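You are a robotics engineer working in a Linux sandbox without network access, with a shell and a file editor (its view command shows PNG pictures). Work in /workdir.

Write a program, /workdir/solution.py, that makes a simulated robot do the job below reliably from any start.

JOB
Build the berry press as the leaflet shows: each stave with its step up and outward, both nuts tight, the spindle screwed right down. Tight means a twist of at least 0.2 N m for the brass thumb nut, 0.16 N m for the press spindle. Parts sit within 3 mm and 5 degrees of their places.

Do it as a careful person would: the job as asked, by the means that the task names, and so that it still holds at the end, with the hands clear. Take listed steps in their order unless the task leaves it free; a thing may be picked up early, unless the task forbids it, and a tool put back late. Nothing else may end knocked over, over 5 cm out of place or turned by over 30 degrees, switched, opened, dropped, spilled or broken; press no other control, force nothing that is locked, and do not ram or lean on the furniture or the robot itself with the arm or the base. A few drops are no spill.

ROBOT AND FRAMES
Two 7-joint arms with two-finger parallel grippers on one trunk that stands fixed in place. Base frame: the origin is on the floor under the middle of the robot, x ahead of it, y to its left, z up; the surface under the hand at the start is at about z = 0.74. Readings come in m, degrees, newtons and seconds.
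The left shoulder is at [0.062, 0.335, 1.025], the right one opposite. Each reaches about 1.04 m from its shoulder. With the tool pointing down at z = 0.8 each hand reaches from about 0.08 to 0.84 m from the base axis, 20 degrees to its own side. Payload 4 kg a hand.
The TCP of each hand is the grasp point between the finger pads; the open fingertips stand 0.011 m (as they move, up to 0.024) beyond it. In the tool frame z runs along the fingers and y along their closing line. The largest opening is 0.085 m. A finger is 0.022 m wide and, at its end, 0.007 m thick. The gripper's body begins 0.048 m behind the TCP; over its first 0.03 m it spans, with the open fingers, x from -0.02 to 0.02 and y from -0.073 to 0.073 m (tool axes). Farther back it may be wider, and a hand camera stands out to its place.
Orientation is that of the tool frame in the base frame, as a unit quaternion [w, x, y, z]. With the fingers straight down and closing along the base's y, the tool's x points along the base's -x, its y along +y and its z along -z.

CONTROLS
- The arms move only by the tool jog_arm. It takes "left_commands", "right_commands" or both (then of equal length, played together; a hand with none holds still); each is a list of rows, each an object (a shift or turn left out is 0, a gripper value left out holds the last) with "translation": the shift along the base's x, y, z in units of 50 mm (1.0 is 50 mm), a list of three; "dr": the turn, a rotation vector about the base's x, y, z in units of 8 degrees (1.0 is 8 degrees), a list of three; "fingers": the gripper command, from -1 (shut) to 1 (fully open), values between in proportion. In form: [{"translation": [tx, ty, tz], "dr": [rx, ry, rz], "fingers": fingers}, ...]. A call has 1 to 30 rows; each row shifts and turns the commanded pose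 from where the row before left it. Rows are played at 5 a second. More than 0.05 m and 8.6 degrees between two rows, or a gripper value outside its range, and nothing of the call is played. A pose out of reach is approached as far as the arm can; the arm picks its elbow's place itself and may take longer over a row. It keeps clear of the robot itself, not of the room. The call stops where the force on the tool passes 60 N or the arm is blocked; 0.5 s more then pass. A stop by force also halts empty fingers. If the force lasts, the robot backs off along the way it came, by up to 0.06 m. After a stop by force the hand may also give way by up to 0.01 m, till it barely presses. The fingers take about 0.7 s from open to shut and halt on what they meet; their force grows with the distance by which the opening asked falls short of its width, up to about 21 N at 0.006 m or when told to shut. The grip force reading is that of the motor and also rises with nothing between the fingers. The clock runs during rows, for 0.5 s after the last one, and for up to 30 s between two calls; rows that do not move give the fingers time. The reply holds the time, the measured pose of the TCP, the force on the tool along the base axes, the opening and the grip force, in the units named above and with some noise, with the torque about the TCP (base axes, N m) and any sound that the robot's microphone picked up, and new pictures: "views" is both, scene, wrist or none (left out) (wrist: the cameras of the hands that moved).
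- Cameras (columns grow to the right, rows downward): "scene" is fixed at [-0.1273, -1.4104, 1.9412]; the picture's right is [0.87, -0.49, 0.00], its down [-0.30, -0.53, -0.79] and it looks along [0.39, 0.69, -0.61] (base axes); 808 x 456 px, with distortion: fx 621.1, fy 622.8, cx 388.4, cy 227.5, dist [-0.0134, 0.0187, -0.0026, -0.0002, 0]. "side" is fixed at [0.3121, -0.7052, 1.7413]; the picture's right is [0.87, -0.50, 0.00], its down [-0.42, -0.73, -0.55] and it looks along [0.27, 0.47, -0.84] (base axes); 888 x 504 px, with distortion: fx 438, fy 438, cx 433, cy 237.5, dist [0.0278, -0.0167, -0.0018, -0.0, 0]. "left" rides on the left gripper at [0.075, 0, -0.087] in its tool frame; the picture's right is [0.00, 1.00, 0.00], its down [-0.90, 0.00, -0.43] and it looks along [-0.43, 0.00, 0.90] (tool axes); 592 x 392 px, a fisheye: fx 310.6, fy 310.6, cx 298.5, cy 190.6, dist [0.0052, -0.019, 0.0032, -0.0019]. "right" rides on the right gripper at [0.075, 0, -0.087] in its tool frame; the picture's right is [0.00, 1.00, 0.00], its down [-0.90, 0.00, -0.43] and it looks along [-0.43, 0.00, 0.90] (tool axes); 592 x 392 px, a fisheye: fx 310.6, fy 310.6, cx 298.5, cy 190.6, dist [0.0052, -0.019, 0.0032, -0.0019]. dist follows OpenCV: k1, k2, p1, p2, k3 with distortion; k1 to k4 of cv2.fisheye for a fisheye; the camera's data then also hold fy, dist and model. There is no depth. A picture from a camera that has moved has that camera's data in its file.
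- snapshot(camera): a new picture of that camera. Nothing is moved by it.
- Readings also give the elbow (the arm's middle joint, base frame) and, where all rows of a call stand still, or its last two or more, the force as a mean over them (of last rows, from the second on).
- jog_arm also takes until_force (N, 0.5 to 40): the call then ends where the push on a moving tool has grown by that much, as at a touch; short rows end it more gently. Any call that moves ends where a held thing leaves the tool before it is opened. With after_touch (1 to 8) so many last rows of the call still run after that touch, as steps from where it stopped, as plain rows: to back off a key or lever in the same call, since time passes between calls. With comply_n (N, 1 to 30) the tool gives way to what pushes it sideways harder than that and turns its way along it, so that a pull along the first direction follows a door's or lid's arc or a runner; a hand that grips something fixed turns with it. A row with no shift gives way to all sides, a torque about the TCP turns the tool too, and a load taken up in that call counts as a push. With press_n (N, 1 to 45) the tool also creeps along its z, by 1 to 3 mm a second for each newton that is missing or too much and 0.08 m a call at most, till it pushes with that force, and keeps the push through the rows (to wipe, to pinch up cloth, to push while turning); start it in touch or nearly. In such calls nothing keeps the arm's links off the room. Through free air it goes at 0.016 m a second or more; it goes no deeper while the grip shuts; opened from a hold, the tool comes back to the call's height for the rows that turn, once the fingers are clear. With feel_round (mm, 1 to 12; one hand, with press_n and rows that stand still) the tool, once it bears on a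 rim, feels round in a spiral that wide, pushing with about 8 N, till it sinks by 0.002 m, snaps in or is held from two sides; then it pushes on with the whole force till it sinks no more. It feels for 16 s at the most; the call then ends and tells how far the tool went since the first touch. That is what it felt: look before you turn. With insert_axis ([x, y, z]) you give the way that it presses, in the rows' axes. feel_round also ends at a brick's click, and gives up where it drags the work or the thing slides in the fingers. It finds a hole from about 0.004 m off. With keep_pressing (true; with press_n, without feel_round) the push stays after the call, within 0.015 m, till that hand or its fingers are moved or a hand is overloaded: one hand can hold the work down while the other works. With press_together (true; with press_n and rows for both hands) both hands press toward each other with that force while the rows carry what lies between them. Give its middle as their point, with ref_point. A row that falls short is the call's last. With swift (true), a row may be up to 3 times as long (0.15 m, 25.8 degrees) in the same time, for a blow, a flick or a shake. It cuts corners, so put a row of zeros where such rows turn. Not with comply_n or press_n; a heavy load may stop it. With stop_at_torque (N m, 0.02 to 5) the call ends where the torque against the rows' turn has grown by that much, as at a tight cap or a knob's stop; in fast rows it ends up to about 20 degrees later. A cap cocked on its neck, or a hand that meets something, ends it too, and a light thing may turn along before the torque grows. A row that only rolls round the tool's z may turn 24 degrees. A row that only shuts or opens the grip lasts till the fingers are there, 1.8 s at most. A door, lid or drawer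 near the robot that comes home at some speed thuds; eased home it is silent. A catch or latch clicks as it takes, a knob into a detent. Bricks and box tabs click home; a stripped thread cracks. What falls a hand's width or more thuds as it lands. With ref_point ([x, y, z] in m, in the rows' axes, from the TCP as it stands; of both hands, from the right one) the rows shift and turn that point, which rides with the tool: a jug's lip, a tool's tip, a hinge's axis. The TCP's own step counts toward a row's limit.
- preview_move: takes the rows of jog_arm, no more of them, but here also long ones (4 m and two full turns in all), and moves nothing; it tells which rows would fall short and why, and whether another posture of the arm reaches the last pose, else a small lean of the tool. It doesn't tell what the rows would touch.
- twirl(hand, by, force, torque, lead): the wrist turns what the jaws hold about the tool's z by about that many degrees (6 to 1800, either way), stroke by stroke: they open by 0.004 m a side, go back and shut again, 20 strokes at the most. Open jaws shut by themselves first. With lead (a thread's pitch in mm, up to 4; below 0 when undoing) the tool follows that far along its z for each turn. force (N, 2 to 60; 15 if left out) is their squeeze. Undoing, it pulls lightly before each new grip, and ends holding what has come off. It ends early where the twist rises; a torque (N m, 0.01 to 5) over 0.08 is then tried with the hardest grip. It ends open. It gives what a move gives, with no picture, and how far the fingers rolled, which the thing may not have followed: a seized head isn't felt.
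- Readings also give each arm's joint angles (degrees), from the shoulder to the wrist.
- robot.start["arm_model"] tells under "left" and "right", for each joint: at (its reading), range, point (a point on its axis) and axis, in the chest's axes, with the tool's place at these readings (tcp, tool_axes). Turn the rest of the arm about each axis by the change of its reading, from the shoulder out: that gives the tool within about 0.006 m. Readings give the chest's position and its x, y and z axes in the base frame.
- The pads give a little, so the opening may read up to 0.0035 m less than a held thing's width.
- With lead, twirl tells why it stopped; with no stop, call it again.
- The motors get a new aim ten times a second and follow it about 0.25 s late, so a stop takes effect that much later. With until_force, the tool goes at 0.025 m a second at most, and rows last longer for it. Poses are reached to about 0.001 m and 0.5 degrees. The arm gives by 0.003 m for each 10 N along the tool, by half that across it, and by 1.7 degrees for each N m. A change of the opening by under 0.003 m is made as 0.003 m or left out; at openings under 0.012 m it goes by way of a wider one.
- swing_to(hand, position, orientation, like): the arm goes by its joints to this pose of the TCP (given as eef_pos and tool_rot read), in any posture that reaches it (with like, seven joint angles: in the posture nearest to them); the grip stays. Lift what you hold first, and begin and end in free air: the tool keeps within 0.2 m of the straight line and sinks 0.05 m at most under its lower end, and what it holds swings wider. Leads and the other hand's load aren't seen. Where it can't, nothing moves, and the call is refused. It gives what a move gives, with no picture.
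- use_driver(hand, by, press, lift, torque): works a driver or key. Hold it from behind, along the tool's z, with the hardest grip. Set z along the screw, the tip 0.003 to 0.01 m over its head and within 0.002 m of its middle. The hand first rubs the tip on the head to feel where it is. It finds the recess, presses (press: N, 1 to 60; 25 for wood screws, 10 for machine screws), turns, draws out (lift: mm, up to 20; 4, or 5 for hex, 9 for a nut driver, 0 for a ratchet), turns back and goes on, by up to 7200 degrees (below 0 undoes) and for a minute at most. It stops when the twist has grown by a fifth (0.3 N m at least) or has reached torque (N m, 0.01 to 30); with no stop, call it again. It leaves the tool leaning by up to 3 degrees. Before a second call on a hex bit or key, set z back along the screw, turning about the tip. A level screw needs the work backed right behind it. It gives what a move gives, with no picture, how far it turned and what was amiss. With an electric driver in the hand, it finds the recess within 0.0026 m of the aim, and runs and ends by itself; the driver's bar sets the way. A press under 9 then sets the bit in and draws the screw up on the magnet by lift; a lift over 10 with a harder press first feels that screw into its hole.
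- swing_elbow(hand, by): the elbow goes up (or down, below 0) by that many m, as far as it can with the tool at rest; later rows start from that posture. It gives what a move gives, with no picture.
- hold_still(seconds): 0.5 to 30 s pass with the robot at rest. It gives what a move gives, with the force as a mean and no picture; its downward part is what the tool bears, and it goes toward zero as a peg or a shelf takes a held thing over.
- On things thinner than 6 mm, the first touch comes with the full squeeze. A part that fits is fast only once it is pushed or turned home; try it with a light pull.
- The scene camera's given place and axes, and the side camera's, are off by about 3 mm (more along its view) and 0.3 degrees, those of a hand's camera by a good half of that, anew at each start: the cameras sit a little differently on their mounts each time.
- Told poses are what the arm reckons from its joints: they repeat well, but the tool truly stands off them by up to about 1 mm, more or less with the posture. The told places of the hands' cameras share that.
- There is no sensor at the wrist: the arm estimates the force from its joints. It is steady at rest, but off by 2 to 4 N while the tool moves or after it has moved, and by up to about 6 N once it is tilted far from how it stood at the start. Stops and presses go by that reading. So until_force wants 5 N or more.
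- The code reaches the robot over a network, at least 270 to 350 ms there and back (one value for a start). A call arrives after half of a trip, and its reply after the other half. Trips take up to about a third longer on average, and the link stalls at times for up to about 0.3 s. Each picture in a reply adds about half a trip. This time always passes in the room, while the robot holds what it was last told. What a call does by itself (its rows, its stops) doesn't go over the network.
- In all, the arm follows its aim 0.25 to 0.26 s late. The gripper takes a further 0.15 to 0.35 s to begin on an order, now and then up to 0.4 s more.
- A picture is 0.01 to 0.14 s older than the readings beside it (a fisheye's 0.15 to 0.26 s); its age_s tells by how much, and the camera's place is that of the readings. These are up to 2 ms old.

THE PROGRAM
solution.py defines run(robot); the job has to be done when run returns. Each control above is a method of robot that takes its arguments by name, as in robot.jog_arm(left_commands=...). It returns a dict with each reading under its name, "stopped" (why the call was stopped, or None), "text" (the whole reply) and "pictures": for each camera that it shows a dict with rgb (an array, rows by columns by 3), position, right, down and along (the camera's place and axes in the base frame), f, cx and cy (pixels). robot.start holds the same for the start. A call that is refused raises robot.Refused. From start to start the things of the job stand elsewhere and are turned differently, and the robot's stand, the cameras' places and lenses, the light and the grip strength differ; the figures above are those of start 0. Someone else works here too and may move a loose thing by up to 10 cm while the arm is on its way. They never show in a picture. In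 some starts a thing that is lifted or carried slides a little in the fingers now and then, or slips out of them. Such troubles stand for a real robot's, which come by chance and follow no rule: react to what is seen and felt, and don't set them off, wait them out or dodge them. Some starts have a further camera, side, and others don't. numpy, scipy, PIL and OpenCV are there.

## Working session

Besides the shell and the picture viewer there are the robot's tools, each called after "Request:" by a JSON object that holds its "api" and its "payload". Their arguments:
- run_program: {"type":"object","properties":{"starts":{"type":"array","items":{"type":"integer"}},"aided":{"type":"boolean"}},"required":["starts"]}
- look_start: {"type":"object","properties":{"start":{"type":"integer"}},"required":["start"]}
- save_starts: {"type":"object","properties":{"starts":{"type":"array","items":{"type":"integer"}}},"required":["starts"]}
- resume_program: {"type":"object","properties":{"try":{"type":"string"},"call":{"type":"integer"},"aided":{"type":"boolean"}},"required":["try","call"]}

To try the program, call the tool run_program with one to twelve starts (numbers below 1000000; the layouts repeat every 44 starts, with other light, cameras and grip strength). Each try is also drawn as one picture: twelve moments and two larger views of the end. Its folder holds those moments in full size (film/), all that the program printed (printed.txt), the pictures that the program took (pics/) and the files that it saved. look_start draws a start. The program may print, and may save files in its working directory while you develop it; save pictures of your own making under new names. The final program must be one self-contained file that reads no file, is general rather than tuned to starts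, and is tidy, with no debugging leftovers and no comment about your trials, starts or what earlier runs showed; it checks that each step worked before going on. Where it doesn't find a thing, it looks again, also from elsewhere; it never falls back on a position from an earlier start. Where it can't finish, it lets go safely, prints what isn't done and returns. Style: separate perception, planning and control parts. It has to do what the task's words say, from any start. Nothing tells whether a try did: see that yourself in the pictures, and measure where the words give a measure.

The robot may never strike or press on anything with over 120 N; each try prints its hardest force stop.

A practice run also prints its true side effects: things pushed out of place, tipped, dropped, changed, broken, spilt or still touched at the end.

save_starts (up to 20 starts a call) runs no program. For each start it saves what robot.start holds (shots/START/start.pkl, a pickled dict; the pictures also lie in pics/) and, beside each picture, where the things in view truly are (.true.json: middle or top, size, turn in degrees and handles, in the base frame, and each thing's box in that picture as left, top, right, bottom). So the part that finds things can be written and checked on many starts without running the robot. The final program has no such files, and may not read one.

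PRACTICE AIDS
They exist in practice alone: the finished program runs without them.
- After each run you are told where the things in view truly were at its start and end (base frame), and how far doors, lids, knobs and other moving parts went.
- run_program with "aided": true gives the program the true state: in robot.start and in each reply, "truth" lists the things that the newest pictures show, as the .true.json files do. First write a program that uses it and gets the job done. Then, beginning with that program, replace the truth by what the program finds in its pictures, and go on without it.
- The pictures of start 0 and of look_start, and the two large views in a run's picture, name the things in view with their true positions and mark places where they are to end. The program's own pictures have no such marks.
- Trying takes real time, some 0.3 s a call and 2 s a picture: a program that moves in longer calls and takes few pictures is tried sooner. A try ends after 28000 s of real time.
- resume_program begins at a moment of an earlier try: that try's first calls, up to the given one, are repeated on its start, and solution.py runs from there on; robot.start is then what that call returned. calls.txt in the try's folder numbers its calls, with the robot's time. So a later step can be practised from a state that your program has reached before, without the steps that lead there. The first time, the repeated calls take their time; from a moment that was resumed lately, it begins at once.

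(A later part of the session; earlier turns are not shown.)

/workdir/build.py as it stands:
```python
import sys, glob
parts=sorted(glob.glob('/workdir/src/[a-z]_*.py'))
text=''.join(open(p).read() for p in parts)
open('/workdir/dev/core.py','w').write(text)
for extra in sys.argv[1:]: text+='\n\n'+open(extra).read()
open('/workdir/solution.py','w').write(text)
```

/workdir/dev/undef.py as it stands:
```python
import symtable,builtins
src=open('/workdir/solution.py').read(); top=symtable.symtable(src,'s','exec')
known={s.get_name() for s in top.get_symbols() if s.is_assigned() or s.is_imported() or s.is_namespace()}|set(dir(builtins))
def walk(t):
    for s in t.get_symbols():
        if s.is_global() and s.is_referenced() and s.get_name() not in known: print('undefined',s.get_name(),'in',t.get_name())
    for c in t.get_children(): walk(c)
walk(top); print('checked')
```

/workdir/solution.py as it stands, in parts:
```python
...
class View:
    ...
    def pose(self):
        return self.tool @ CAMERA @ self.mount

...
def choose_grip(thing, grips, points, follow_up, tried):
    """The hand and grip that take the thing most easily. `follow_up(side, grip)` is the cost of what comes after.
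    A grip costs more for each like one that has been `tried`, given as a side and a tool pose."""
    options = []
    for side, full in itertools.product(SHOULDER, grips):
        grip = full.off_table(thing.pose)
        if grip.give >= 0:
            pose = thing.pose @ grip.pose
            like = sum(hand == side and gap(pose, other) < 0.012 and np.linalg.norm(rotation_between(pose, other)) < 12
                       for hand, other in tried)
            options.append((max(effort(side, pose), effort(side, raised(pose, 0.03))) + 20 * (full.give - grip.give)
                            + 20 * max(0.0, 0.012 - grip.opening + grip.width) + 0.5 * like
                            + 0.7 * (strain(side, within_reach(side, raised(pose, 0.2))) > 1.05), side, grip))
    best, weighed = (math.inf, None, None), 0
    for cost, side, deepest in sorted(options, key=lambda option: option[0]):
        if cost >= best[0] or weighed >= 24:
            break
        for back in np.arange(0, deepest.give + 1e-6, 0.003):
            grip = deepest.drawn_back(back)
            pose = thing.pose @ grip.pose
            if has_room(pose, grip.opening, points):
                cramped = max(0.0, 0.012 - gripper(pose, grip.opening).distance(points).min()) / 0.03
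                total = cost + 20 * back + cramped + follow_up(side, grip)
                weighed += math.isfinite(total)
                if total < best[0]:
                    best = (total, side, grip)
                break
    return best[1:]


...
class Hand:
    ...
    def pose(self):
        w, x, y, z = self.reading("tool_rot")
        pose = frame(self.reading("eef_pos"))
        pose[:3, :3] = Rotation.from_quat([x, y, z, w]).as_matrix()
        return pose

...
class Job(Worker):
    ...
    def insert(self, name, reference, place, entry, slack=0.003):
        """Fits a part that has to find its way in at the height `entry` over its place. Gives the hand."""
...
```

```bash
cd /workdir; grep -v TRUTH runs/076_start155/log.txt | grep -B8 -A12 "TROUBLE" | cut -c1-170 | head -30; echo; grep -v TRUTH runs/076_start156/log.txt | awk '/== step 22/,/== step 23/' | grep -v "settle\|TWISTED\|swing" | cut -c1-170 | head -70
```

```text
[734] settle 3 [-0.5  0.3  0.5] [-0.2  0.  -0.4] [ 0.3  0.5 -0.4]
[736] twirl 60 False {'stopped': None, 'clock': 1786.3}
[738] saved 26 clock 1787.7 real 1217
[738] == step 27 starting the spindle
[738] plan_move spindle [0.2834 -0.3764 0.7460 y-18.6 t86.7] -> ('right', '[0.3680 -0.5030 0.7460 y-90.0 t86.7]')
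[741] locate spindle 1 [-0.  -2.7 -0.8][ 0.5 -0.  -0. ] 0.63 249 <measure
[747] settle 4 [0.2 0.7 3.2] [0.5 0.  2.4] [-1.5 -1.6 -7.1]
[748] touch [ -4.2   1.5 -21.5] True went -0.6 [0.3014 -0.3867 0.7921 y-18.8 t168.5] [-1.4  2.4  1.6]
[749] TROUBLE the fingers met something on the way to the spindle < start_spindle obtain set_aside take reach_for
[750] touch [0. 0. 0.] False went 0.0 [0.2399 0.5002 1.0799 y45.0 t179.7] [ 1.2  0.2 -0.8]
[751] touch [0. 0. 0.] False went 0.0 [0.3106 -0.3907 0.8408 y-18.9 t168.2] [-1.6  0.7  1. ]
[752] swing right False [-120.0, 35.5, -120.8, 106.7, 30.1, 92.8, -49.7]
[765] swing left False [7.4, -13.3, 40.3, 108.9, 8.3, 81.6, -13.8]
[777] survey  MISSING []
[778] saved r2 clock 1865.6 real 1252
[778] == step 27 starting the spindle
[778] plan_move spindle [0.2818 -0.3787 0.7460 y-19.1 t86.7] -> ('right', '[0.3334 -0.5000 0.7460 y30.0 t86.7]')
[781] locate spindle 1 [-0.  -2.4 -0.5][-0.3  0.   0. ] 1.00 237 <measure
[786] settle 4 [ 0.1  0.4 -0.5] [ 0.4 -0.8  0.6] [-0.4 -0.4  0.4]
[787] touch [ -4.2   1.4 -21.5] False went -22.0 [0.3053 -0.3891 0.7689 y-18.6 t168.2] [-1.8  0.5  2.3]
[787] grip spindle right miss [-0.2  0.2  0.2] [0.3051 -0.3897 0.7692 y-18.8 t168.3] lean12

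[592] == step 22 the beam
[598] locate base 2 [-1.1  0.9  0. ][0.  0.  0.1] 0.70 640 <measure
[601] locate beam 1 [-0.2  9.9  0. ][0. 0. 1.] 0.07 369 <measure
[601] TROUBLE the beam is not seen where it was < fit_beam obtain take reach_for measure
[602] touch [0. 0. 0.] False went 0.0 [0.2397 0.4997 1.0811 y45.0 t179.7] [ 1.4 -2.4 -2. ]
[603] touch [0. 0. 0.] False went 0.0 [0.3900 -0.3386 0.8162 y-90.2 t179.7] [-1.4 -0.5 -0.9]
[628] survey beam[0.3715 -0.4253 0.7400 y89.2 t0.0] MISSING []
[629] saved r3 clock 1328.5 real 852
[629] == step 22 the beam
[634] locate base 2 [-0.  -0.2  0. ][0. 0. 0.] 0.72 638 <measure
[637] locate beam 1 [0.3 0.9 0. ][0. 0. 0.] 0.84 366 <measure
[639] touch [  0.   0. -22.] False went -22.2 [0.3710 -0.4247 0.7656 y-90.8 t179.5] [-0.9 -0.6 -1.4]
[639] grip beam right miss [ 0.3  0.2 -0.3] [0.3706 -0.4249 0.7659 y-90.8 t180.0] lean0
[640] opening 0.034
[642] locate_held beam 1 [0.2 0.2 0.3][ 0.1  0.  -0.1] 1.00 400 <measure_load
[644] locate_held beam 1 [-0.2  0.1  0.2][0.1 0.  0.1] 0.91 400 <measure_load
[644] locate base 1 [-0.1 -1.3  0. ][ 0.   0.  -0.1] 0.89 248 <line_up
[646] locate_held beam 1 [-0. -0. -0.][-0.   0.1 -0. ] 0.94 400 <measure_load
[647] touch [-0. -0. -9.] False went -9.2 [0.4706 -0.0873 0.9261 y-125.4 t0.2] [-1.2 -0.5 -1.5]
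[648] locate_held beam 1 [ 0.1  0.  -0. ][ 0.  -0.1  0. ] 0.92 400 <measure_load
[649] touch [-0. -0. -7.] False went -6.9 [0.4709 -0.0874 0.9194 y-125.3 t0.2] [-0.9  0.  -2.2]
[656] locate_hanging beam 2 [-0.3  0.  21.1][-0.2  0.4 -0.4] 0.70 631 <drop_in
[659] touch [ -0.  -0. -30.] False went -26.5 [0.5112 -0.0311 0.9596 y33.2 t179.7] [-4.  -1.2  8.1]
[665] locate_hanging beam 2 [-0.5 -0.2 21. ][-0.2  0.2 -0.4] 0.68 629 <drop_in
[668] touch [ -0.  -0. -30.] False went -25.5 [0.5110 -0.0301 0.9597 y33.6 t179.8] [-1.7 -2.   7.7]
[674] locate_hanging beam 2 [-0.5 -0.3 21.2][ 0.   0.4 -0.4] 0.71 629 <drop_in
[677] touch [ -0.  -0. -30.] False went -26.3 [0.5107 -0.0299 0.9596 y33.6 t179.8] [-3.  -2.3  7. ]
[683] locate_hanging beam 2 [-0.6 -0.2 21.3][ 0.   0.3 -0.4] 0.69 633 <drop_in
[686] touch [ -0.  -0. -30.] False went -26.7 [0.5104 -0.0306 0.9597 y33.4 t179.9] [-1.8 -2.4  5.5]
[687] TROUBLE the beam does not go all the way down < persist persist go fit_beam drop_in
[688] touch [0. 0. 0.] False went 0.0 [0.2398 0.4999 1.0801 y45.0 t179.8] [ 1.4 -2.9  0.2]
[689] touch [0. 0. 0.] False went 0.0 [0.5100 -0.0304 0.9855 y33.4 t179.7] [-1.5 -0.1  0.7]
[714] survey  MISSING ['beam']
[714] hunt beam 10 [0.4735 -0.0887 0.9164 y-125.7 t11.7] mid [ 0.472 -0.087  0.927] 8s
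[723] hunt beam 13 [0.4706 -0.0869 0.9133 y-125.8 t0.9] mid [ 0.47  -0.087  0.924] 6s
[724] saved r4 clock 1538.2 real 963
[724] == step 22 the beam
[729] locate base 2 [-0.1 -0.5  0. ][ 0.   0.  -0.1] 0.82 453 <measure
[732] locate beam 1 [0.4 0.1 0. ][0.  0.  0.1] 0.82 366 <measure
[734] touch [  0.2  -0.2 -22. ] False went -22.7 [0.4702 -0.0866 0.9389 y54.1 t179.3] [0.  0.1 0.1]
[734] grip beam right miss [ 0.1  0.4 -0.3] [0.4701 -0.0870 0.9392 y54.3 t179.1] lean1
[735] opening 0.034
[737] locate_held beam 1 [-0.4  0.3  0.8][-0.  -0.1  0.2] 0.93 404 <measure_load
[739] locate_held beam 1 [-0. -0.  0.][-0.1 -0.  -0. ] 0.92 403 <measure_load
[739] locate base 1 [ 0.1 -0.8  0. ][ 0.  0. -0.] 0.85 248 <line_up
[745] locate_held beam 1 [ 0.  -0.  -0.1][-0.1  0.1 -0. ] 0.93 403 <measure_load
[746] touch [-0. -0. -9.] False went -9.0 [0.4703 -0.0877 0.9259 y-125.6 t0.4] [-1.1 -0.4 -4.1]
[747] locate_held beam 1 [ 0.  0. -0.][-0. -0. -0.] 0.93 402 <measure_load
[748] touch [-0. -0. -7.] False went -7.2 [0.4697 -0.0880 0.9188 y-125.6 t0.4] [ 0.3 -0.5 -2.8]
[755] locate_hanging beam 2 [ 0.3  0.8 -0.9][-0.2  0.2 -0.2] 0.71 595 <drop_in
[756] saved 22 clock 1597.0 real 988
[756] == step 23 starting nut 1
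```

```bash
cd /workdir; cat > /tmp/p.py <<'E'
import sys; sys.path.insert(0,'/workdir/dev'); from ed import *
sub('e','''total = cost + 20 * back + cramped + follow_up(side, grip)''','''total = cost + 20 * back + cramped * (1 + len(tried)) + follow_up(side, grip)''')
sub('e','''    A grip costs more for each like one that has been `tried`, given as a side and a tool pose."""''','''    A grip costs more for each like one that has been `tried`, given as a side and a tool pose,
    and with each try room for the fingers counts for more."""''')
E
python3 /tmp/p.py; python3 build.py; python3 dev/undef.py; python3 dev/lint.py; wc solution.py; grep -n "open(\|pickle\|truth\|TRUTH" solution.py; cp solution.py /tmp/sol_077.py; rm -rf /tmp/src_077; cp -r src /tmp/src_077
```

```text
checked
unused globals []
unread attributes []
unused local discount ['mask']
  2798  16308 138553 solution.py
```

Request:
{"api": "run_program", "payload": {"starts": [32,33,34,35,36,37,38,39,40,41,42,43]}}

```text
start 32: the program ran to its end; ended at 2712 s after 1060 calls; force stops 0; side effects: none; picture: runs/077_start32/film.png
truly, at the start (base frame, m): press base middle [0.638, -0.005, 0.836], turned -77.0 degrees; juice pan middle [0.715, 0.344, 0.755], turned 180.0 degrees; basket stave middle [0.598, -0.215, 0.792], turned -82.0 degrees; basket stave middle [0.604, -0.257, 0.792], turned -82.0 degrees; basket stave middle [0.609, -0.298, 0.792], turned -82.0 degrees; basket stave middle [0.615, -0.34, 0.792], turned -82.0 degrees; basket stave middle [0.621, -0.381, 0.792], turned -82.0 degrees; basket stave middle [0.649, -0.208, 0.792], turned -82.0 degrees; basket stave middle [0.655, -0.249, 0.792], turned -82.0 degrees; basket stave middle [0.661, -0.291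, 0.792], turned -82.0 degrees; basket stave middle [0.667, -0.332, 0.792], turned -82.0 degrees; basket stave middle [0.673, -0.374, 0.792], turned -82.0 degrees; green hoop middle [0.438, 0.432, 0.748], turned -36.0 degrees; press stamp middle [0.436, 0.182, 0.788], turned -11.0 degrees; press post middle [0.529, 0.194, 0.802], turned 58.0 degrees; press post middle [0.43, 0.268, 0.802], turned -165.0 degrees
truly, at the end (base frame, m): press base middle [0.461, -0.02, 0.836], turned -91.0 degrees; juice pan middle [0.444, -0.02, 0.783], turned -92.0 degrees; basket stave middle [0.495, -0.047, 0.819], turned 52.0 degrees; basket stave middle [0.473, -0.063, 0.819], turned 16.0 degrees; basket stave middle [0.504, -0.021, 0.819], turned 88.0 degrees; basket stave middle [0.496, 0.005, 0.819], turned 124.0 degrees; basket stave middle [0.476, 0.021, 0.819], turned 160.0 degrees; basket stave middle [0.426, 0.007, 0.819], turned -128.0 degrees; basket stave middle [0.449, 0.022, 0.819], turned -164.0 degrees; basket stave middle [0.416, -0.019, 0.819], turned -92.0 degrees; basket stave middle [0.424, -0.045, 0.819], turned -57.0 degrees; basket stave middle [0.446, -0.062, 0.819], turned -20.0 degrees; green hoop middle [0.461, -0.021, 0.855], turned -95.0 degrees; press stamp middle [0.46, -0.02, 0.838], turned -14.0 degrees; press post middle [0.463, 0.079, 0.83], turned 125.0 degrees; press post middle [0.457, -0.12, 0.83], turned 96.0 degrees
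Trouble: the right hand stopped in row 17 (right hand): the held thing left the tool; the commanded pose is now the measured one.
Trouble: the left hand stopped in row 9 (left hand): the held thing left the tool; the commanded pose is now the measured one.
Trouble: the right hand stopped in row 6 (right hand): the held thing left the tool; the commanded pose is now the measured one.
The press is built.

start 33: the program ran to its end; ended at 2196 s after 902 calls; force stops 0; side effects: none; picture: runs/077_start33/film.png
truly, at the start (base frame, m): press base middle [0.672, -0.053, 0.836], turned 81.0 degrees; juice pan middle [0.715, 0.21, 0.755], turned -91.0 degrees; basket stave middle [0.714, -0.293, 0.792], turned -99.0 degrees; basket stave middle [0.707, -0.335, 0.792], turned -99.0 degrees; basket stave middle [0.7, -0.376, 0.792], turned -99.0 degrees; basket stave middle [0.693, -0.417, 0.792], turned -99.0 degrees; basket stave middle [0.686, -0.459, 0.792], turned -99.0 degrees; basket stave middle [0.765, -0.302, 0.792], turned -99.0 degrees; basket stave middle [0.758, -0.343, 0.792], turned -99.0 degrees; basket stave middle [0.751, -0.385, 0.792], turned -99.0 degrees; basket stave middle [0.744, -0.426, 0.792], turned -99.0 degrees; basket stave middle [0.737, -0.467, 0.792], turned -99.0 degrees; green hoop middle [0.733, 0.386, 0.748], turned 127.0 degrees; press stamp middle [0.528, 0.164, 0.788], turned 113.0 degrees; press post middle [0.575, 0.265, 0.802], turned 113.0 degrees; press post middle [0.435, 0.162, 0.802], turned 73.0 degrees
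truly, at the end (base frame, m): press base middle [0.511, -0.019, 0.836], turned 81.0 degrees; juice pan middle [0.527, -0.022, 0.783], turned 81.0 degrees; basket stave middle [0.491, -0.059, 0.819], turned -27.0 degrees; basket stave middle [0.471, -0.04, 0.819], turned -63.0 degrees; basket stave middle [0.467, -0.013, 0.819], turned -98.0 degrees; basket stave middle [0.504, 0.023, 0.819], turned -171.0 degrees; basket stave middle [0.479, 0.011, 0.819], turned -134.0 degrees; basket stave middle [0.531, 0.02, 0.819], turned 153.0 degrees; basket stave middle [0.55, 0.0, 0.819], turned 117.0 degrees; basket stave middle [0.554, -0.026, 0.819], turned 81.0 degrees; basket stave middle [0.518, -0.063, 0.819], turned 9.0 degrees; basket stave middle [0.542, -0.05, 0.819], turned 45.0 degrees; green hoop middle [0.511, -0.019, 0.855], turned 55.0 degrees; press stamp middle [0.511, -0.019, 0.838], turned 134.0 degrees; press post middle [0.495, -0.118, 0.83], turned 85.0 degrees; press post middle [0.527, 0.079, 0.83], turned 58.0 degrees
The press is built.

start 34: the program ran to its end; ended at 2555 s after 1066 calls; force stops 0; side effects: none; picture: runs/077_start34/film.png
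truly, at the start (base frame, m): press base middle [0.547, 0.003, 0.836], turned -84.0 degrees; juice pan middle [0.501, 0.292, 0.755], turned 174.0 degrees; basket stave middle [0.602, -0.217, 0.792], turned -105.0 degrees; basket stave middle [0.591, -0.258, 0.792], turned -105.0 degrees; basket stave middle [0.58, -0.298, 0.792], turned -105.0 degrees; basket stave middle [0.569, -0.339, 0.792], turned -105.0 degrees; basket stave middle [0.559, -0.379, 0.792], turned -105.0 degrees; basket stave middle [0.652, -0.231, 0.792], turned -105.0 degrees; basket stave middle [0.641, -0.271, 0.792], turned -105.0 degrees; basket stave middle [0.631, -0.312, 0.792], turned -105.0 degrees; basket stave middle [0.62, -0.352, 0.792], turned -105.0 degrees; basket stave middle [0.609, -0.393, 0.792], turned -105.0 degrees; green hoop middle [0.72, 0.378, 0.748], turned -44.0 degrees; press stamp middle [0.348, 0.273, 0.788], turned 110.0 degrees; press post middle [0.614, 0.515, 0.802], turned 103.0 degrees; press post middle [0.623, 0.201, 0.802], turned 70.0 degrees
truly, at the end (base frame, m): press base middle [0.491, 0.04, 0.836], turned -69.0 degrees; juice pan middle [0.475, 0.034, 0.783], turned -69.0 degrees; basket stave middle [0.462, 0.074, 0.819], turned -141.0 degrees; basket stave middle [0.514, 0.077, 0.819], turned 147.0 degrees; basket stave middle [0.531, 0.056, 0.819], turned 111.0 degrees; basket stave middle [0.532, 0.029, 0.819], turned 75.0 degrees; basket stave middle [0.517, 0.005, 0.819], turned 38.0 degrees; basket stave middle [0.492, -0.004, 0.819], turned 2.0 degrees; basket stave middle [0.465, 0.003, 0.819], turned -34.0 degrees; basket stave middle [0.449, 0.025, 0.819], turned -69.0 degrees; basket stave middle [0.447, 0.051, 0.819], turned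 -105.0 degrees; basket stave middle [0.488, 0.084, 0.819], turned -177.0 degrees; green hoop middle [0.49, 0.04, 0.855], turned -108.0 degrees; press stamp middle [0.49, 0.041, 0.838], turned 100.0 degrees; press post middle [0.454, 0.133, 0.83], turned 65.0 degrees; press post middle [0.527, -0.053, 0.83], turned 47.0 degrees
Trouble: the left hand stopped in row 6 (left hand): the held thing left the tool; the commanded pose is now the measured one.
Trouble: the stamp is not seen where it was.
Trouble: the post 2 has slid far in the fingers.
The press is built.

start 35: the program ran to its end; ended at 2305 s after 961 calls; force stops 0; side effects: none; picture: runs/077_start35/film.png
truly, at the start (base frame, m): press base middle [0.581, -0.087, 0.836], turned -87.0 degrees; juice pan middle [0.646, 0.133, 0.755], turned -91.0 degrees; basket stave middle [0.572, -0.298, 0.792], turned -64.0 degrees; basket stave middle [0.59, -0.336, 0.792], turned -64.0 degrees; basket stave middle [0.608, -0.374, 0.792], turned -64.0 degrees; basket stave middle [0.627, -0.412, 0.792], turned -64.0 degrees; basket stave middle [0.645, -0.45, 0.792], turned -64.0 degrees; basket stave middle [0.618, -0.276, 0.792], turned -64.0 degrees; basket stave middle [0.637, -0.313, 0.792], turned -64.0 degrees; basket stave middle [0.655, -0.351, 0.792], turned -64.0 degrees; basket stave middle [0.673, -0.389, 0.792], turned -64.0 degrees; basket stave middle [0.692, -0.427, 0.792], turned -64.0 degrees; green hoop middle [0.481, 0.325, 0.748], turned -32.0 degrees; press stamp middle [0.469, 0.117, 0.788], turned 62.0 degrees; press post middle [0.408, 0.207, 0.802], turned 11.0 degrees; press post middle [0.766, 0.206, 0.802], turned 126.0 degrees
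truly, at the end (base frame, m): press base middle [0.462, -0.001, 0.836], turned -87.0 degrees; juice pan middle [0.446, -0.003, 0.783], turned -87.0 degrees; basket stave middle [0.478, -0.043, 0.819], turned 21.0 degrees; basket stave middle [0.499, -0.025, 0.819], turned 57.0 degrees; basket stave middle [0.506, 0.0, 0.819], turned 93.0 degrees; basket stave middle [0.473, 0.041, 0.819], turned 165.0 degrees; basket stave middle [0.418, -0.004, 0.819], turned -87.0 degrees; basket stave middle [0.496, 0.026, 0.819], turned 129.0 degrees; basket stave middle [0.447, 0.04, 0.819], turned -159.0 degrees; basket stave middle [0.426, 0.023, 0.819], turned -123.0 degrees; basket stave middle [0.427, -0.029, 0.819], turned -51.0 degrees; basket stave middle [0.451, -0.044, 0.819], turned -15.0 degrees; green hoop middle [0.462, -0.002, 0.855], turned -58.0 degrees; press stamp middle [0.462, -0.001, 0.838], turned 60.0 degrees; press post middle [0.467, -0.101, 0.83], turned -78.0 degrees; press post middle [0.456, 0.098, 0.83], turned 130.0 degrees
Trouble: the post 1 has slid far in the fingers.
The press is built.

start 36: the program ran to its end; ended at 2155 s after 833 calls; force stops 0; side effects: none; picture: runs/077_start36/film.png
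truly, at the start (base frame, m): press base middle [0.53, -0.103, 0.836], turned 46.0 degrees; juice pan middle [0.556, 0.181, 0.755], turned -176.0 degrees; basket stave middle [0.569, -0.301, 0.792], turned -82.0 degrees; basket stave middle [0.575, -0.343, 0.792], turned -82.0 degrees; basket stave middle [0.581, -0.385, 0.792], turned -82.0 degrees; basket stave middle [0.587, -0.426, 0.792], turned -82.0 degrees; basket stave middle [0.593, -0.468, 0.792], turned -82.0 degrees; basket stave middle [0.62, -0.294, 0.792], turned -82.0 degrees; basket stave middle [0.626, -0.336, 0.792], turned -82.0 degrees; basket stave middle [0.632, -0.377, 0.792], turned -82.0 degrees; basket stave middle [0.638, -0.419, 0.792], turned -82.0 degrees; basket stave middle [0.644, -0.46, 0.792], turned -82.0 degrees; green hoop middle [0.592, 0.389, 0.748], turned -101.0 degrees; press stamp middle [0.361, 0.315, 0.788], turned -173.0 degrees; press post middle [0.454, 0.361, 0.802], turned -176.0 degrees; press post middle [0.43, 0.211, 0.802], turned -136.0 degrees
truly, at the end (base frame, m): press base middle [0.49, -0.08, 0.836], turned 46.0 degrees; juice pan middle [0.501, -0.091, 0.783], turned 46.0 degrees; basket stave middle [0.509, -0.04, 0.819], turned 154.0 degrees; basket stave middle [0.482, -0.037, 0.819], turned -170.0 degrees; basket stave middle [0.458, -0.05, 0.819], turned -134.0 degrees; basket stave middle [0.446, -0.074, 0.819], turned -98.0 degrees; basket stave middle [0.451, -0.101, 0.819], turned -62.0 degrees; basket stave middle [0.471, -0.12, 0.819], turned -26.0 degrees; basket stave middle [0.498, -0.123, 0.819], turned 10.0 degrees; basket stave middle [0.521, -0.111, 0.819], turned 46.0 degrees; basket stave middle [0.533, -0.086, 0.819],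 turned 82.0 degrees; basket stave middle [0.528, -0.059, 0.819], turned 118.0 degrees; green hoop middle [0.49, -0.08, 0.855], turned -145.0 degrees; press stamp middle [0.49, -0.08, 0.838], turned 141.0 degrees; press post middle [0.42, -0.152, 0.83], turned 151.0 degrees; press post middle [0.559, -0.008, 0.83], turned 172.0 degrees
Trouble: the pan is not seen where it was.
The press is built.

start 37: the program ran to its end; ended at 2783 s after 1067 calls; force stops 0; side effects: none; picture: runs/077_start37/film.png
truly, at the start (base frame, m): press base middle [0.565, 0.029, 0.836], turned -97.0 degrees; juice pan middle [0.563, 0.293, 0.755], turned -91.0 degrees; basket stave middle [0.601, -0.18, 0.792], turned -104.0 degrees; basket stave middle [0.591, -0.221, 0.792], turned -104.0 degrees; basket stave middle [0.581, -0.261, 0.792], turned -104.0 degrees; basket stave middle [0.571, -0.302, 0.792], turned -104.0 degrees; basket stave middle [0.561, -0.343, 0.792], turned -104.0 degrees; basket stave middle [0.651, -0.192, 0.792], turned -104.0 degrees; basket stave middle [0.642, -0.233, 0.792], turned -104.0 degrees; basket stave middle [0.632, -0.274, 0.792], turned -104.0 degrees; basket stave middle [0.622, -0.314, 0.792], turned -104.0 degrees; basket stave middle [0.612, -0.355, 0.792], turned -104.0 degrees; green hoop middle [0.784, 0.35, 0.748], turned -56.0 degrees; press stamp middle [0.416, 0.415, 0.788], turned -81.0 degrees; press post middle [0.535, 0.425, 0.802], turned 153.0 degrees; press post middle [0.318, 0.139, 0.802], turned -122.0 degrees
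truly, at the end (base frame, m): press base middle [0.441, 0.022, 0.836], turned -97.0 degrees; juice pan middle [0.425, 0.023, 0.783], turned -96.0 degrees; basket stave middle [0.432, 0.064, 0.819], turned -168.0 degrees; basket stave middle [0.479, 0.043, 0.819], turned 120.0 degrees; basket stave middle [0.484, 0.017, 0.819], turned 84.0 degrees; basket stave middle [0.474, -0.008, 0.819], turned 48.0 degrees; basket stave middle [0.45, -0.022, 0.819], turned 12.0 degrees; basket stave middle [0.423, -0.019, 0.819], turned -24.0 degrees; basket stave middle [0.403, -0.001, 0.819], turned -59.0 degrees; basket stave middle [0.397, 0.026, 0.819], turned -96.0 degrees; basket stave middle [0.408, 0.051, 0.819], turned -132.0 degrees; basket stave middle [0.459, 0.061, 0.819], turned 156.0 degrees; green hoop middle [0.44, 0.021, 0.855], turned 179.0 degrees; press stamp middle [0.44, 0.022, 0.838], turned -116.0 degrees; press post middle [0.454, 0.121, 0.83], turned 120.0 degrees; press post middle [0.429, -0.078, 0.83], turned -127.0 degrees
Trouble: the left hand stopped in row 5 (left hand): the held thing left the tool; the commanded pose is now the measured one.
Trouble: no hand can get at the spindle.
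Trouble: no hand can get at the spindle.
Trouble: no hand can get at the spindle.
Trouble: no hand can get at the spindle.
Trouble: no hand can get at the spindle.
Trouble: no hand can get at the spindle.
Trouble: no hand can get at the spindle.
Trouble: no hand can get at the spindle.
Trouble: no hand can get at the spindle.
Trouble: no hand can get at the spindle.
Trouble: no hand can get at the spindle.
Trouble: no hand can get at the spindle.
Giving up, as it failed 12 times. Not done: starting the spindle, screwing the spindle down.

start 38: the program ran to its end; ended at 2429 s after 993 calls; force stops 0; side effects: none; picture: runs/077_start38/film.png
truly, at the start (base frame, m): press base middle [0.543, -0.08, 0.836], turned -90.0 degrees; juice pan middle [0.559, 0.198, 0.755], turned 119.0 degrees; basket stave middle [0.59, -0.289, 0.792], turned -103.0 degrees; basket stave middle [0.58, -0.33, 0.792], turned -103.0 degrees; basket stave middle [0.57, -0.37, 0.792], turned -103.0 degrees; basket stave middle [0.561, -0.411, 0.792], turned -103.0 degrees; basket stave middle [0.551, -0.452, 0.792], turned -103.0 degrees; basket stave middle [0.64, -0.301, 0.792], turned -103.0 degrees; basket stave middle [0.631, -0.342, 0.792], turned -103.0 degrees; basket stave middle [0.621, -0.383, 0.792], turned -103.0 degrees; basket stave middle [0.611, -0.423, 0.792], turned -103.0 degrees; basket stave middle [0.602, -0.464, 0.792], turned -103.0 degrees; green hoop middle [0.604, 0.389, 0.748], turned 41.0 degrees; press stamp middle [0.32, -0.051, 0.788], turned -109.0 degrees; press post middle [0.383, 0.275, 0.802], turned -153.0 degrees; press post middle [0.346, 0.38, 0.802], turned -127.0 degrees
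truly, at the end (base frame, m): press base middle [0.49, -0.02, 0.836], turned -104.0 degrees; juice pan middle [0.474, -0.016, 0.783], turned -104.0 degrees; basket stave middle [0.513, 0.017, 0.819], turned 148.0 degrees; basket stave middle [0.53, -0.004, 0.819], turned 112.0 degrees; basket stave middle [0.532, -0.03, 0.819], turned 76.0 degrees; basket stave middle [0.518, -0.054, 0.819], turned 40.0 degrees; basket stave middle [0.493, -0.064, 0.819], turned 4.0 degrees; basket stave middle [0.467, -0.057, 0.819], turned -32.0 degrees; basket stave middle [0.449, -0.036, 0.819], turned -68.0 degrees; basket stave middle [0.447, -0.009, 0.819], turned -104.0 degrees; basket stave middle [0.462, 0.014, 0.819], turned -140.0 degrees; basket stave middle [0.487, 0.024, 0.819], turned -177.0 degrees; green hoop middle [0.491, -0.019, 0.855], turned -3.0 degrees; press stamp middle [0.489, -0.02, 0.838], turned -98.0 degrees; press post middle [0.515, 0.077, 0.83], turned -171.0 degrees; press post middle [0.465, -0.117, 0.83], turned 92.0 degrees
Trouble: the left hand stopped in row 3 (left hand): the held thing left the tool; the commanded pose is now the measured one.
Trouble: the spindle is not seen in the fingers.
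The press is built.

start 39: the program ran to its end; ended at 2412 s after 989 calls; force stops 0; side effects: none; picture: runs/077_start39/film.png
truly, at the start (base frame, m): press base middle [0.686, 0.028, 0.836], turned -89.0 degrees; juice pan middle [0.694, 0.289, 0.755], turned -85.0 degrees; basket stave middle [0.689, -0.152, 0.792], turned -85.0 degrees; basket stave middle [0.692, -0.194, 0.792], turned -85.0 degrees; basket stave middle [0.696, -0.236, 0.792], turned -85.0 degrees; basket stave middle [0.7, -0.278, 0.792], turned -85.0 degrees; basket stave middle [0.704, -0.319, 0.792], turned -85.0 degrees; basket stave middle [0.74, -0.147, 0.792], turned -85.0 degrees; basket stave middle [0.744, -0.189, 0.792], turned -85.0 degrees; basket stave middle [0.748, -0.231, 0.792], turned -85.0 degrees; basket stave middle [0.752, -0.273, 0.792], turned -85.0 degrees; basket stave middle [0.756, -0.315, 0.792], turned -85.0 degrees; green hoop middle [0.87, 0.4, 0.748], turned -170.0 degrees; press stamp middle [0.442, 0.252, 0.788], turned 111.0 degrees; press post middle [0.563, 0.016, 0.802], turned 0.0 degrees; press post middle [0.525, 0.229, 0.802], turned 147.0 degrees
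truly, at the end (base frame, m): press base middle [0.479, -0.001, 0.836], turned -89.0 degrees; juice pan middle [0.462, -0.002, 0.783], turned -89.0 degrees; basket stave middle [0.492, 0.041, 0.819], turned 163.0 degrees; basket stave middle [0.514, 0.025, 0.819], turned 127.0 degrees; basket stave middle [0.515, -0.026, 0.819], turned 56.0 degrees; basket stave middle [0.493, -0.042, 0.819], turned 20.0 degrees; basket stave middle [0.523, 0.0, 0.819], turned 91.0 degrees; basket stave middle [0.466, -0.044, 0.819], turned -17.0 degrees; basket stave middle [0.443, -0.028, 0.819], turned -52.0 degrees; basket stave middle [0.442, 0.024, 0.819], turned -125.0 degrees; basket stave middle [0.464, 0.04, 0.819], turned -160.0 degrees; basket stave middle [0.434, -0.003, 0.819], turned -88.0 degrees; green hoop middle [0.479, -0.001, 0.855], turned 132.0 degrees; press stamp middle [0.479, -0.001, 0.838], turned 109.0 degrees; press post middle [0.477, 0.099, 0.83], turned 37.0 degrees; press post middle [0.479, -0.101, 0.83], turned 120.0 degrees
The press is built.

start 40: the program ran to its end; ended at 2232 s after 901 calls; force stops 0; side effects: none; picture: runs/077_start40/film.png
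truly, at the start (base frame, m): press base middle [0.513, -0.11, 0.836], turned -112.0 degrees; juice pan middle [0.53, 0.12, 0.755], turned -91.0 degrees; basket stave middle [0.51, -0.311, 0.792], turned -94.0 degrees; basket stave middle [0.507, -0.353, 0.792], turned -94.0 degrees; basket stave middle [0.504, -0.395, 0.792], turned -94.0 degrees; basket stave middle [0.501, -0.437, 0.792], turned -94.0 degrees; basket stave middle [0.498, -0.478, 0.792], turned -94.0 degrees; basket stave middle [0.562, -0.315, 0.792], turned -94.0 degrees; basket stave middle [0.559, -0.357, 0.792], turned -94.0 degrees; basket stave middle [0.556, -0.398, 0.792], turned -94.0 degrees; basket stave middle [0.553, -0.44, 0.792], turned -94.0 degrees; basket stave middle [0.55, -0.482, 0.792], turned -94.0 degrees; green hoop middle [0.646, 0.29, 0.748], turned -36.0 degrees; press stamp middle [0.354, 0.201, 0.788], turned -8.0 degrees; press post middle [0.364, 0.103, 0.802], turned 14.0 degrees; press post middle [0.522, 0.313, 0.802], turned 12.0 degrees
truly, at the end (base frame, m): press base middle [0.45, -0.08, 0.836], turned -127.0 degrees; juice pan middle [0.437, -0.071, 0.783], turned -127.0 degrees; basket stave middle [0.484, -0.108, 0.819], turned 53.0 degrees; basket stave middle [0.434, -0.123, 0.819], turned -19.0 degrees; basket stave middle [0.462, -0.123, 0.819], turned 18.0 degrees; basket stave middle [0.493, -0.082, 0.819], turned 89.0 degrees; basket stave middle [0.485, -0.056, 0.819], turned 125.0 degrees; basket stave middle [0.414, -0.055, 0.819], turned -127.0 degrees; basket stave middle [0.464, -0.04, 0.819], turned 161.0 degrees; basket stave middle [0.437, -0.04, 0.819], turned -163.0 degrees; basket stave middle [0.406, -0.081, 0.819], turned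 -91.0 degrees; basket stave middle [0.413, -0.107, 0.819], turned -55.0 degrees; green hoop middle [0.449, -0.082, 0.855], turned -69.0 degrees; press stamp middle [0.45, -0.081, 0.838], turned -14.0 degrees; press post middle [0.389, -0.16, 0.83], turned -26.0 degrees; press post middle [0.51, 0.0, 0.83], turned -14.0 degrees
Trouble: the beam is not seen where it was.
The press is built.

start 41: the program ran to its end; ended at 2374 s after 991 calls; force stops 0; side effects: none; picture: runs/077_start41/film.png
truly, at the start (base frame, m): press base middle [0.681, -0.01, 0.836], turned -90.0 degrees; juice pan middle [0.556, 0.34, 0.755], turned -80.0 degrees; basket stave middle [0.693, -0.203, 0.792], turned -81.0 degrees; basket stave middle [0.699, -0.245, 0.792], turned -81.0 degrees; basket stave middle [0.705, -0.286, 0.792], turned -81.0 degrees; basket stave middle [0.711, -0.328, 0.792], turned -81.0 degrees; basket stave middle [0.718, -0.369, 0.792], turned -81.0 degrees; basket stave middle [0.744, -0.195, 0.792], turned -81.0 degrees; basket stave middle [0.75, -0.237, 0.792], turned -81.0 degrees; basket stave middle [0.757, -0.278, 0.792], turned -81.0 degrees; basket stave middle [0.763, -0.32, 0.792], turned -81.0 degrees; basket stave middle [0.769, -0.361, 0.792], turned -81.0 degrees; green hoop middle [0.745, 0.262, 0.748], turned 169.0 degrees; press stamp middle [0.466, -0.087, 0.788], turned -123.0 degrees; press post middle [0.875, 0.346, 0.802], turned -76.0 degrees; press post middle [0.637, 0.469, 0.802], turned -8.0 degrees
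truly, at the end (base frame, m): press base middle [0.478, 0.0, 0.836], turned -90.0 degrees; juice pan middle [0.461, 0.0, 0.783], turned -90.0 degrees; basket stave middle [0.513, -0.026, 0.819], turned 54.0 degrees; basket stave middle [0.491, -0.042, 0.819], turned 18.0 degrees; basket stave middle [0.521, 0.0, 0.819], turned 90.0 degrees; basket stave middle [0.512, 0.026, 0.819], turned 126.0 degrees; basket stave middle [0.491, 0.042, 0.819], turned 162.0 degrees; basket stave middle [0.442, 0.026, 0.819], turned -126.0 degrees; basket stave middle [0.464, 0.042, 0.819], turned -162.0 degrees; basket stave middle [0.433, -0.001, 0.819], turned -90.0 degrees; basket stave middle [0.441, -0.026, 0.819], turned -54.0 degrees; basket stave middle [0.464, -0.042, 0.819], turned -18.0 degrees; green hoop middle [0.478, 0.0, 0.855], turned -159.0 degrees; press stamp middle [0.477, 0.0, 0.838], turned -125.0 degrees; press post middle [0.477, 0.1, 0.83], turned -142.0 degrees; press post middle [0.478, -0.1, 0.83], turned -89.0 degrees
The press is built.

start 42: the program ran to its end; ended at 2729 s after 1087 calls; force stops 0; side effects: none; picture: runs/077_start42/film.png
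truly, at the start (base frame, m): press base middle [0.678, -0.132, 0.836], turned -90.0 degrees; juice pan middle [0.672, 0.097, 0.755], turned -83.0 degrees; basket stave middle [0.625, -0.4, 0.792], turned -89.0 degrees; basket stave middle [0.625, -0.442, 0.792], turned -89.0 degrees; basket stave middle [0.626, -0.484, 0.792], turned -89.0 degrees; basket stave middle [0.626, -0.526, 0.792], turned -89.0 degrees; basket stave middle [0.627, -0.568, 0.792], turned -89.0 degrees; basket stave middle [0.677, -0.399, 0.792], turned -89.0 degrees; basket stave middle [0.677, -0.441, 0.792], turned -89.0 degrees; basket stave middle [0.678, -0.483, 0.792], turned -89.0 degrees; basket stave middle [0.678, -0.525, 0.792], turned -89.0 degrees; basket stave middle [0.679, -0.567, 0.792], turned -89.0 degrees; green hoop middle [0.47, 0.15, 0.748], turned -175.0 degrees; press stamp middle [0.442, -0.1, 0.788], turned 87.0 degrees; press post middle [0.665, 0.21, 0.802], turned 59.0 degrees; press post middle [0.49, 0.266, 0.802], turned 29.0 degrees
truly, at the end (base frame, m): press base middle [0.479, 0.0, 0.836], turned -90.0 degrees; juice pan middle [0.464, 0.0, 0.783], turned -90.0 degrees; basket stave middle [0.493, -0.042, 0.819], turned 19.0 degrees; basket stave middle [0.516, -0.025, 0.819], turned 54.0 degrees; basket stave middle [0.524, 0.001, 0.819], turned 90.0 degrees; basket stave middle [0.515, 0.026, 0.819], turned 126.0 degrees; basket stave middle [0.493, 0.042, 0.819], turned 161.0 degrees; basket stave middle [0.466, 0.042, 0.819], turned -163.0 degrees; basket stave middle [0.444, 0.026, 0.819], turned -126.0 degrees; basket stave middle [0.436, 0.0, 0.819], turned -90.0 degrees; basket stave middle [0.444, -0.026, 0.819], turned -54.0 degrees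; basket stave middle [0.466, -0.042, 0.819], turned -17.0 degrees; green hoop middle [0.479, 0.0, 0.855], turned -146.0 degrees; press stamp middle [0.479, 0.0, 0.838], turned 78.0 degrees; press post middle [0.479, 0.1, 0.83], turned 30.0 degrees; press post middle [0.479, -0.1, 0.83], turned -38.0 degrees
Trouble: the stamp is not seen where it was.
Trouble: the left hand stopped in row 10 (left hand): the held thing left the tool; the commanded pose is now the measured one.
Trouble: there is no free way for the hand.
The press is built.

start 43: the program ran to its end; ended at 2256 s after 950 calls; force stops 0; side effects: none; picture: runs/077_start43/film.png
truly, at the start (base frame, m): press base middle [0.623, -0.1, 0.836], turned -90.0 degrees; juice pan middle [0.661, 0.118, 0.755], turned -93.0 degrees; basket stave middle [0.694, -0.315, 0.792], turned -100.0 degrees; basket stave middle [0.686, -0.356, 0.792], turned -100.0 degrees; basket stave middle [0.678, -0.398, 0.792], turned -100.0 degrees; basket stave middle [0.671, -0.439, 0.792], turned -100.0 degrees; basket stave middle [0.663, -0.48, 0.792], turned -100.0 degrees; basket stave middle [0.745, -0.325, 0.792], turned -100.0 degrees; basket stave middle [0.737, -0.366, 0.792], turned -100.0 degrees; basket stave middle [0.73, -0.407, 0.792], turned -100.0 degrees; basket stave middle [0.722, -0.448, 0.792], turned -100.0 degrees; basket stave middle [0.714, -0.49, 0.792], turned -100.0 degrees; green hoop middle [0.658, 0.269, 0.748], turned 95.0 degrees; press stamp middle [0.51, 0.147, 0.788], turned -66.0 degrees; press post middle [0.64, 0.409, 0.802], turned -137.0 degrees; press post middle [0.46, 0.288, 0.802], turned 139.0 degrees
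truly, at the end (base frame, m): press base middle [0.481, -0.04, 0.836], turned -90.0 degrees; juice pan middle [0.465, -0.04, 0.783], turned -89.0 degrees; basket stave middle [0.495, 0.002, 0.819], turned 163.0 degrees; basket stave middle [0.517, -0.014, 0.819], turned 127.0 degrees; basket stave middle [0.525, -0.039, 0.819], turned 91.0 degrees; basket stave middle [0.496, -0.081, 0.819], turned 19.0 degrees; basket stave middle [0.517, -0.065, 0.819], turned 55.0 degrees; basket stave middle [0.468, -0.082, 0.819], turned -18.0 degrees; basket stave middle [0.446, -0.067, 0.819], turned -54.0 degrees; basket stave middle [0.437, -0.04, 0.819], turned -89.0 degrees; basket stave middle [0.467, 0.002, 0.819], turned -161.0 degrees; basket stave middle [0.445, -0.015, 0.819], turned -125.0 degrees; green hoop middle [0.482, -0.04, 0.855], turned 71.0 degrees; press stamp middle [0.481, -0.04, 0.838], turned -65.0 degrees; press post middle [0.481, 0.06, 0.83], turned -166.0 degrees; press post middle [0.482, -0.14, 0.83], turned 52.0 degrees
The press is built.
```

```bash
cd /workdir; cat dev/ends.py; python3 dev/ends.py 077; cp v/a.png v/ends.png; ls runs/077_start37 runs/077_start37/film; ls runs/077_start37/pics | tail -5
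```

```text
"""ends.py RUN: last close picture of each try + how its twirls ended"""
import sys,glob,os,cv2,json,numpy as np
sys.path.insert(0,'/workdir/dev'); from mont import mont
run=int(sys.argv[1]); ims=[]; labels=[]
for d in sorted(glob.glob(f'/workdir/runs/{run:03d}_start*'),key=lambda d:int(d.split('start')[1])):
    fs=sorted(glob.glob(d+'/pics/*.png'),key=lambda f:int(os.path.basename(f).split('_')[0]))
    im=cv2.imread(fs[-1]); ims.append(cv2.resize(im[20:330,100:500],None,fx=0.8,fy=0.8,interpolation=cv2.INTER_AREA)); labels.append(d.split('start')[1])
mont(ims,'/workdir/v/a.png',4,1.0,labels)
runs/077_start37:
calls.txt
film
film.png
pics
printed.txt
solution.py

runs/077_start37/film:
00_0s.png
01_59s.png
02_145s.png
03_250s.png
04_393s.png
05_602s.png
06_969s.png
07_1198s.png
08_1481s.png
09_1881s.png
10_2314s.png
11_2783s.png
991_right.png
997_left.json
997_left.png
999_left.json
999_left.png
```

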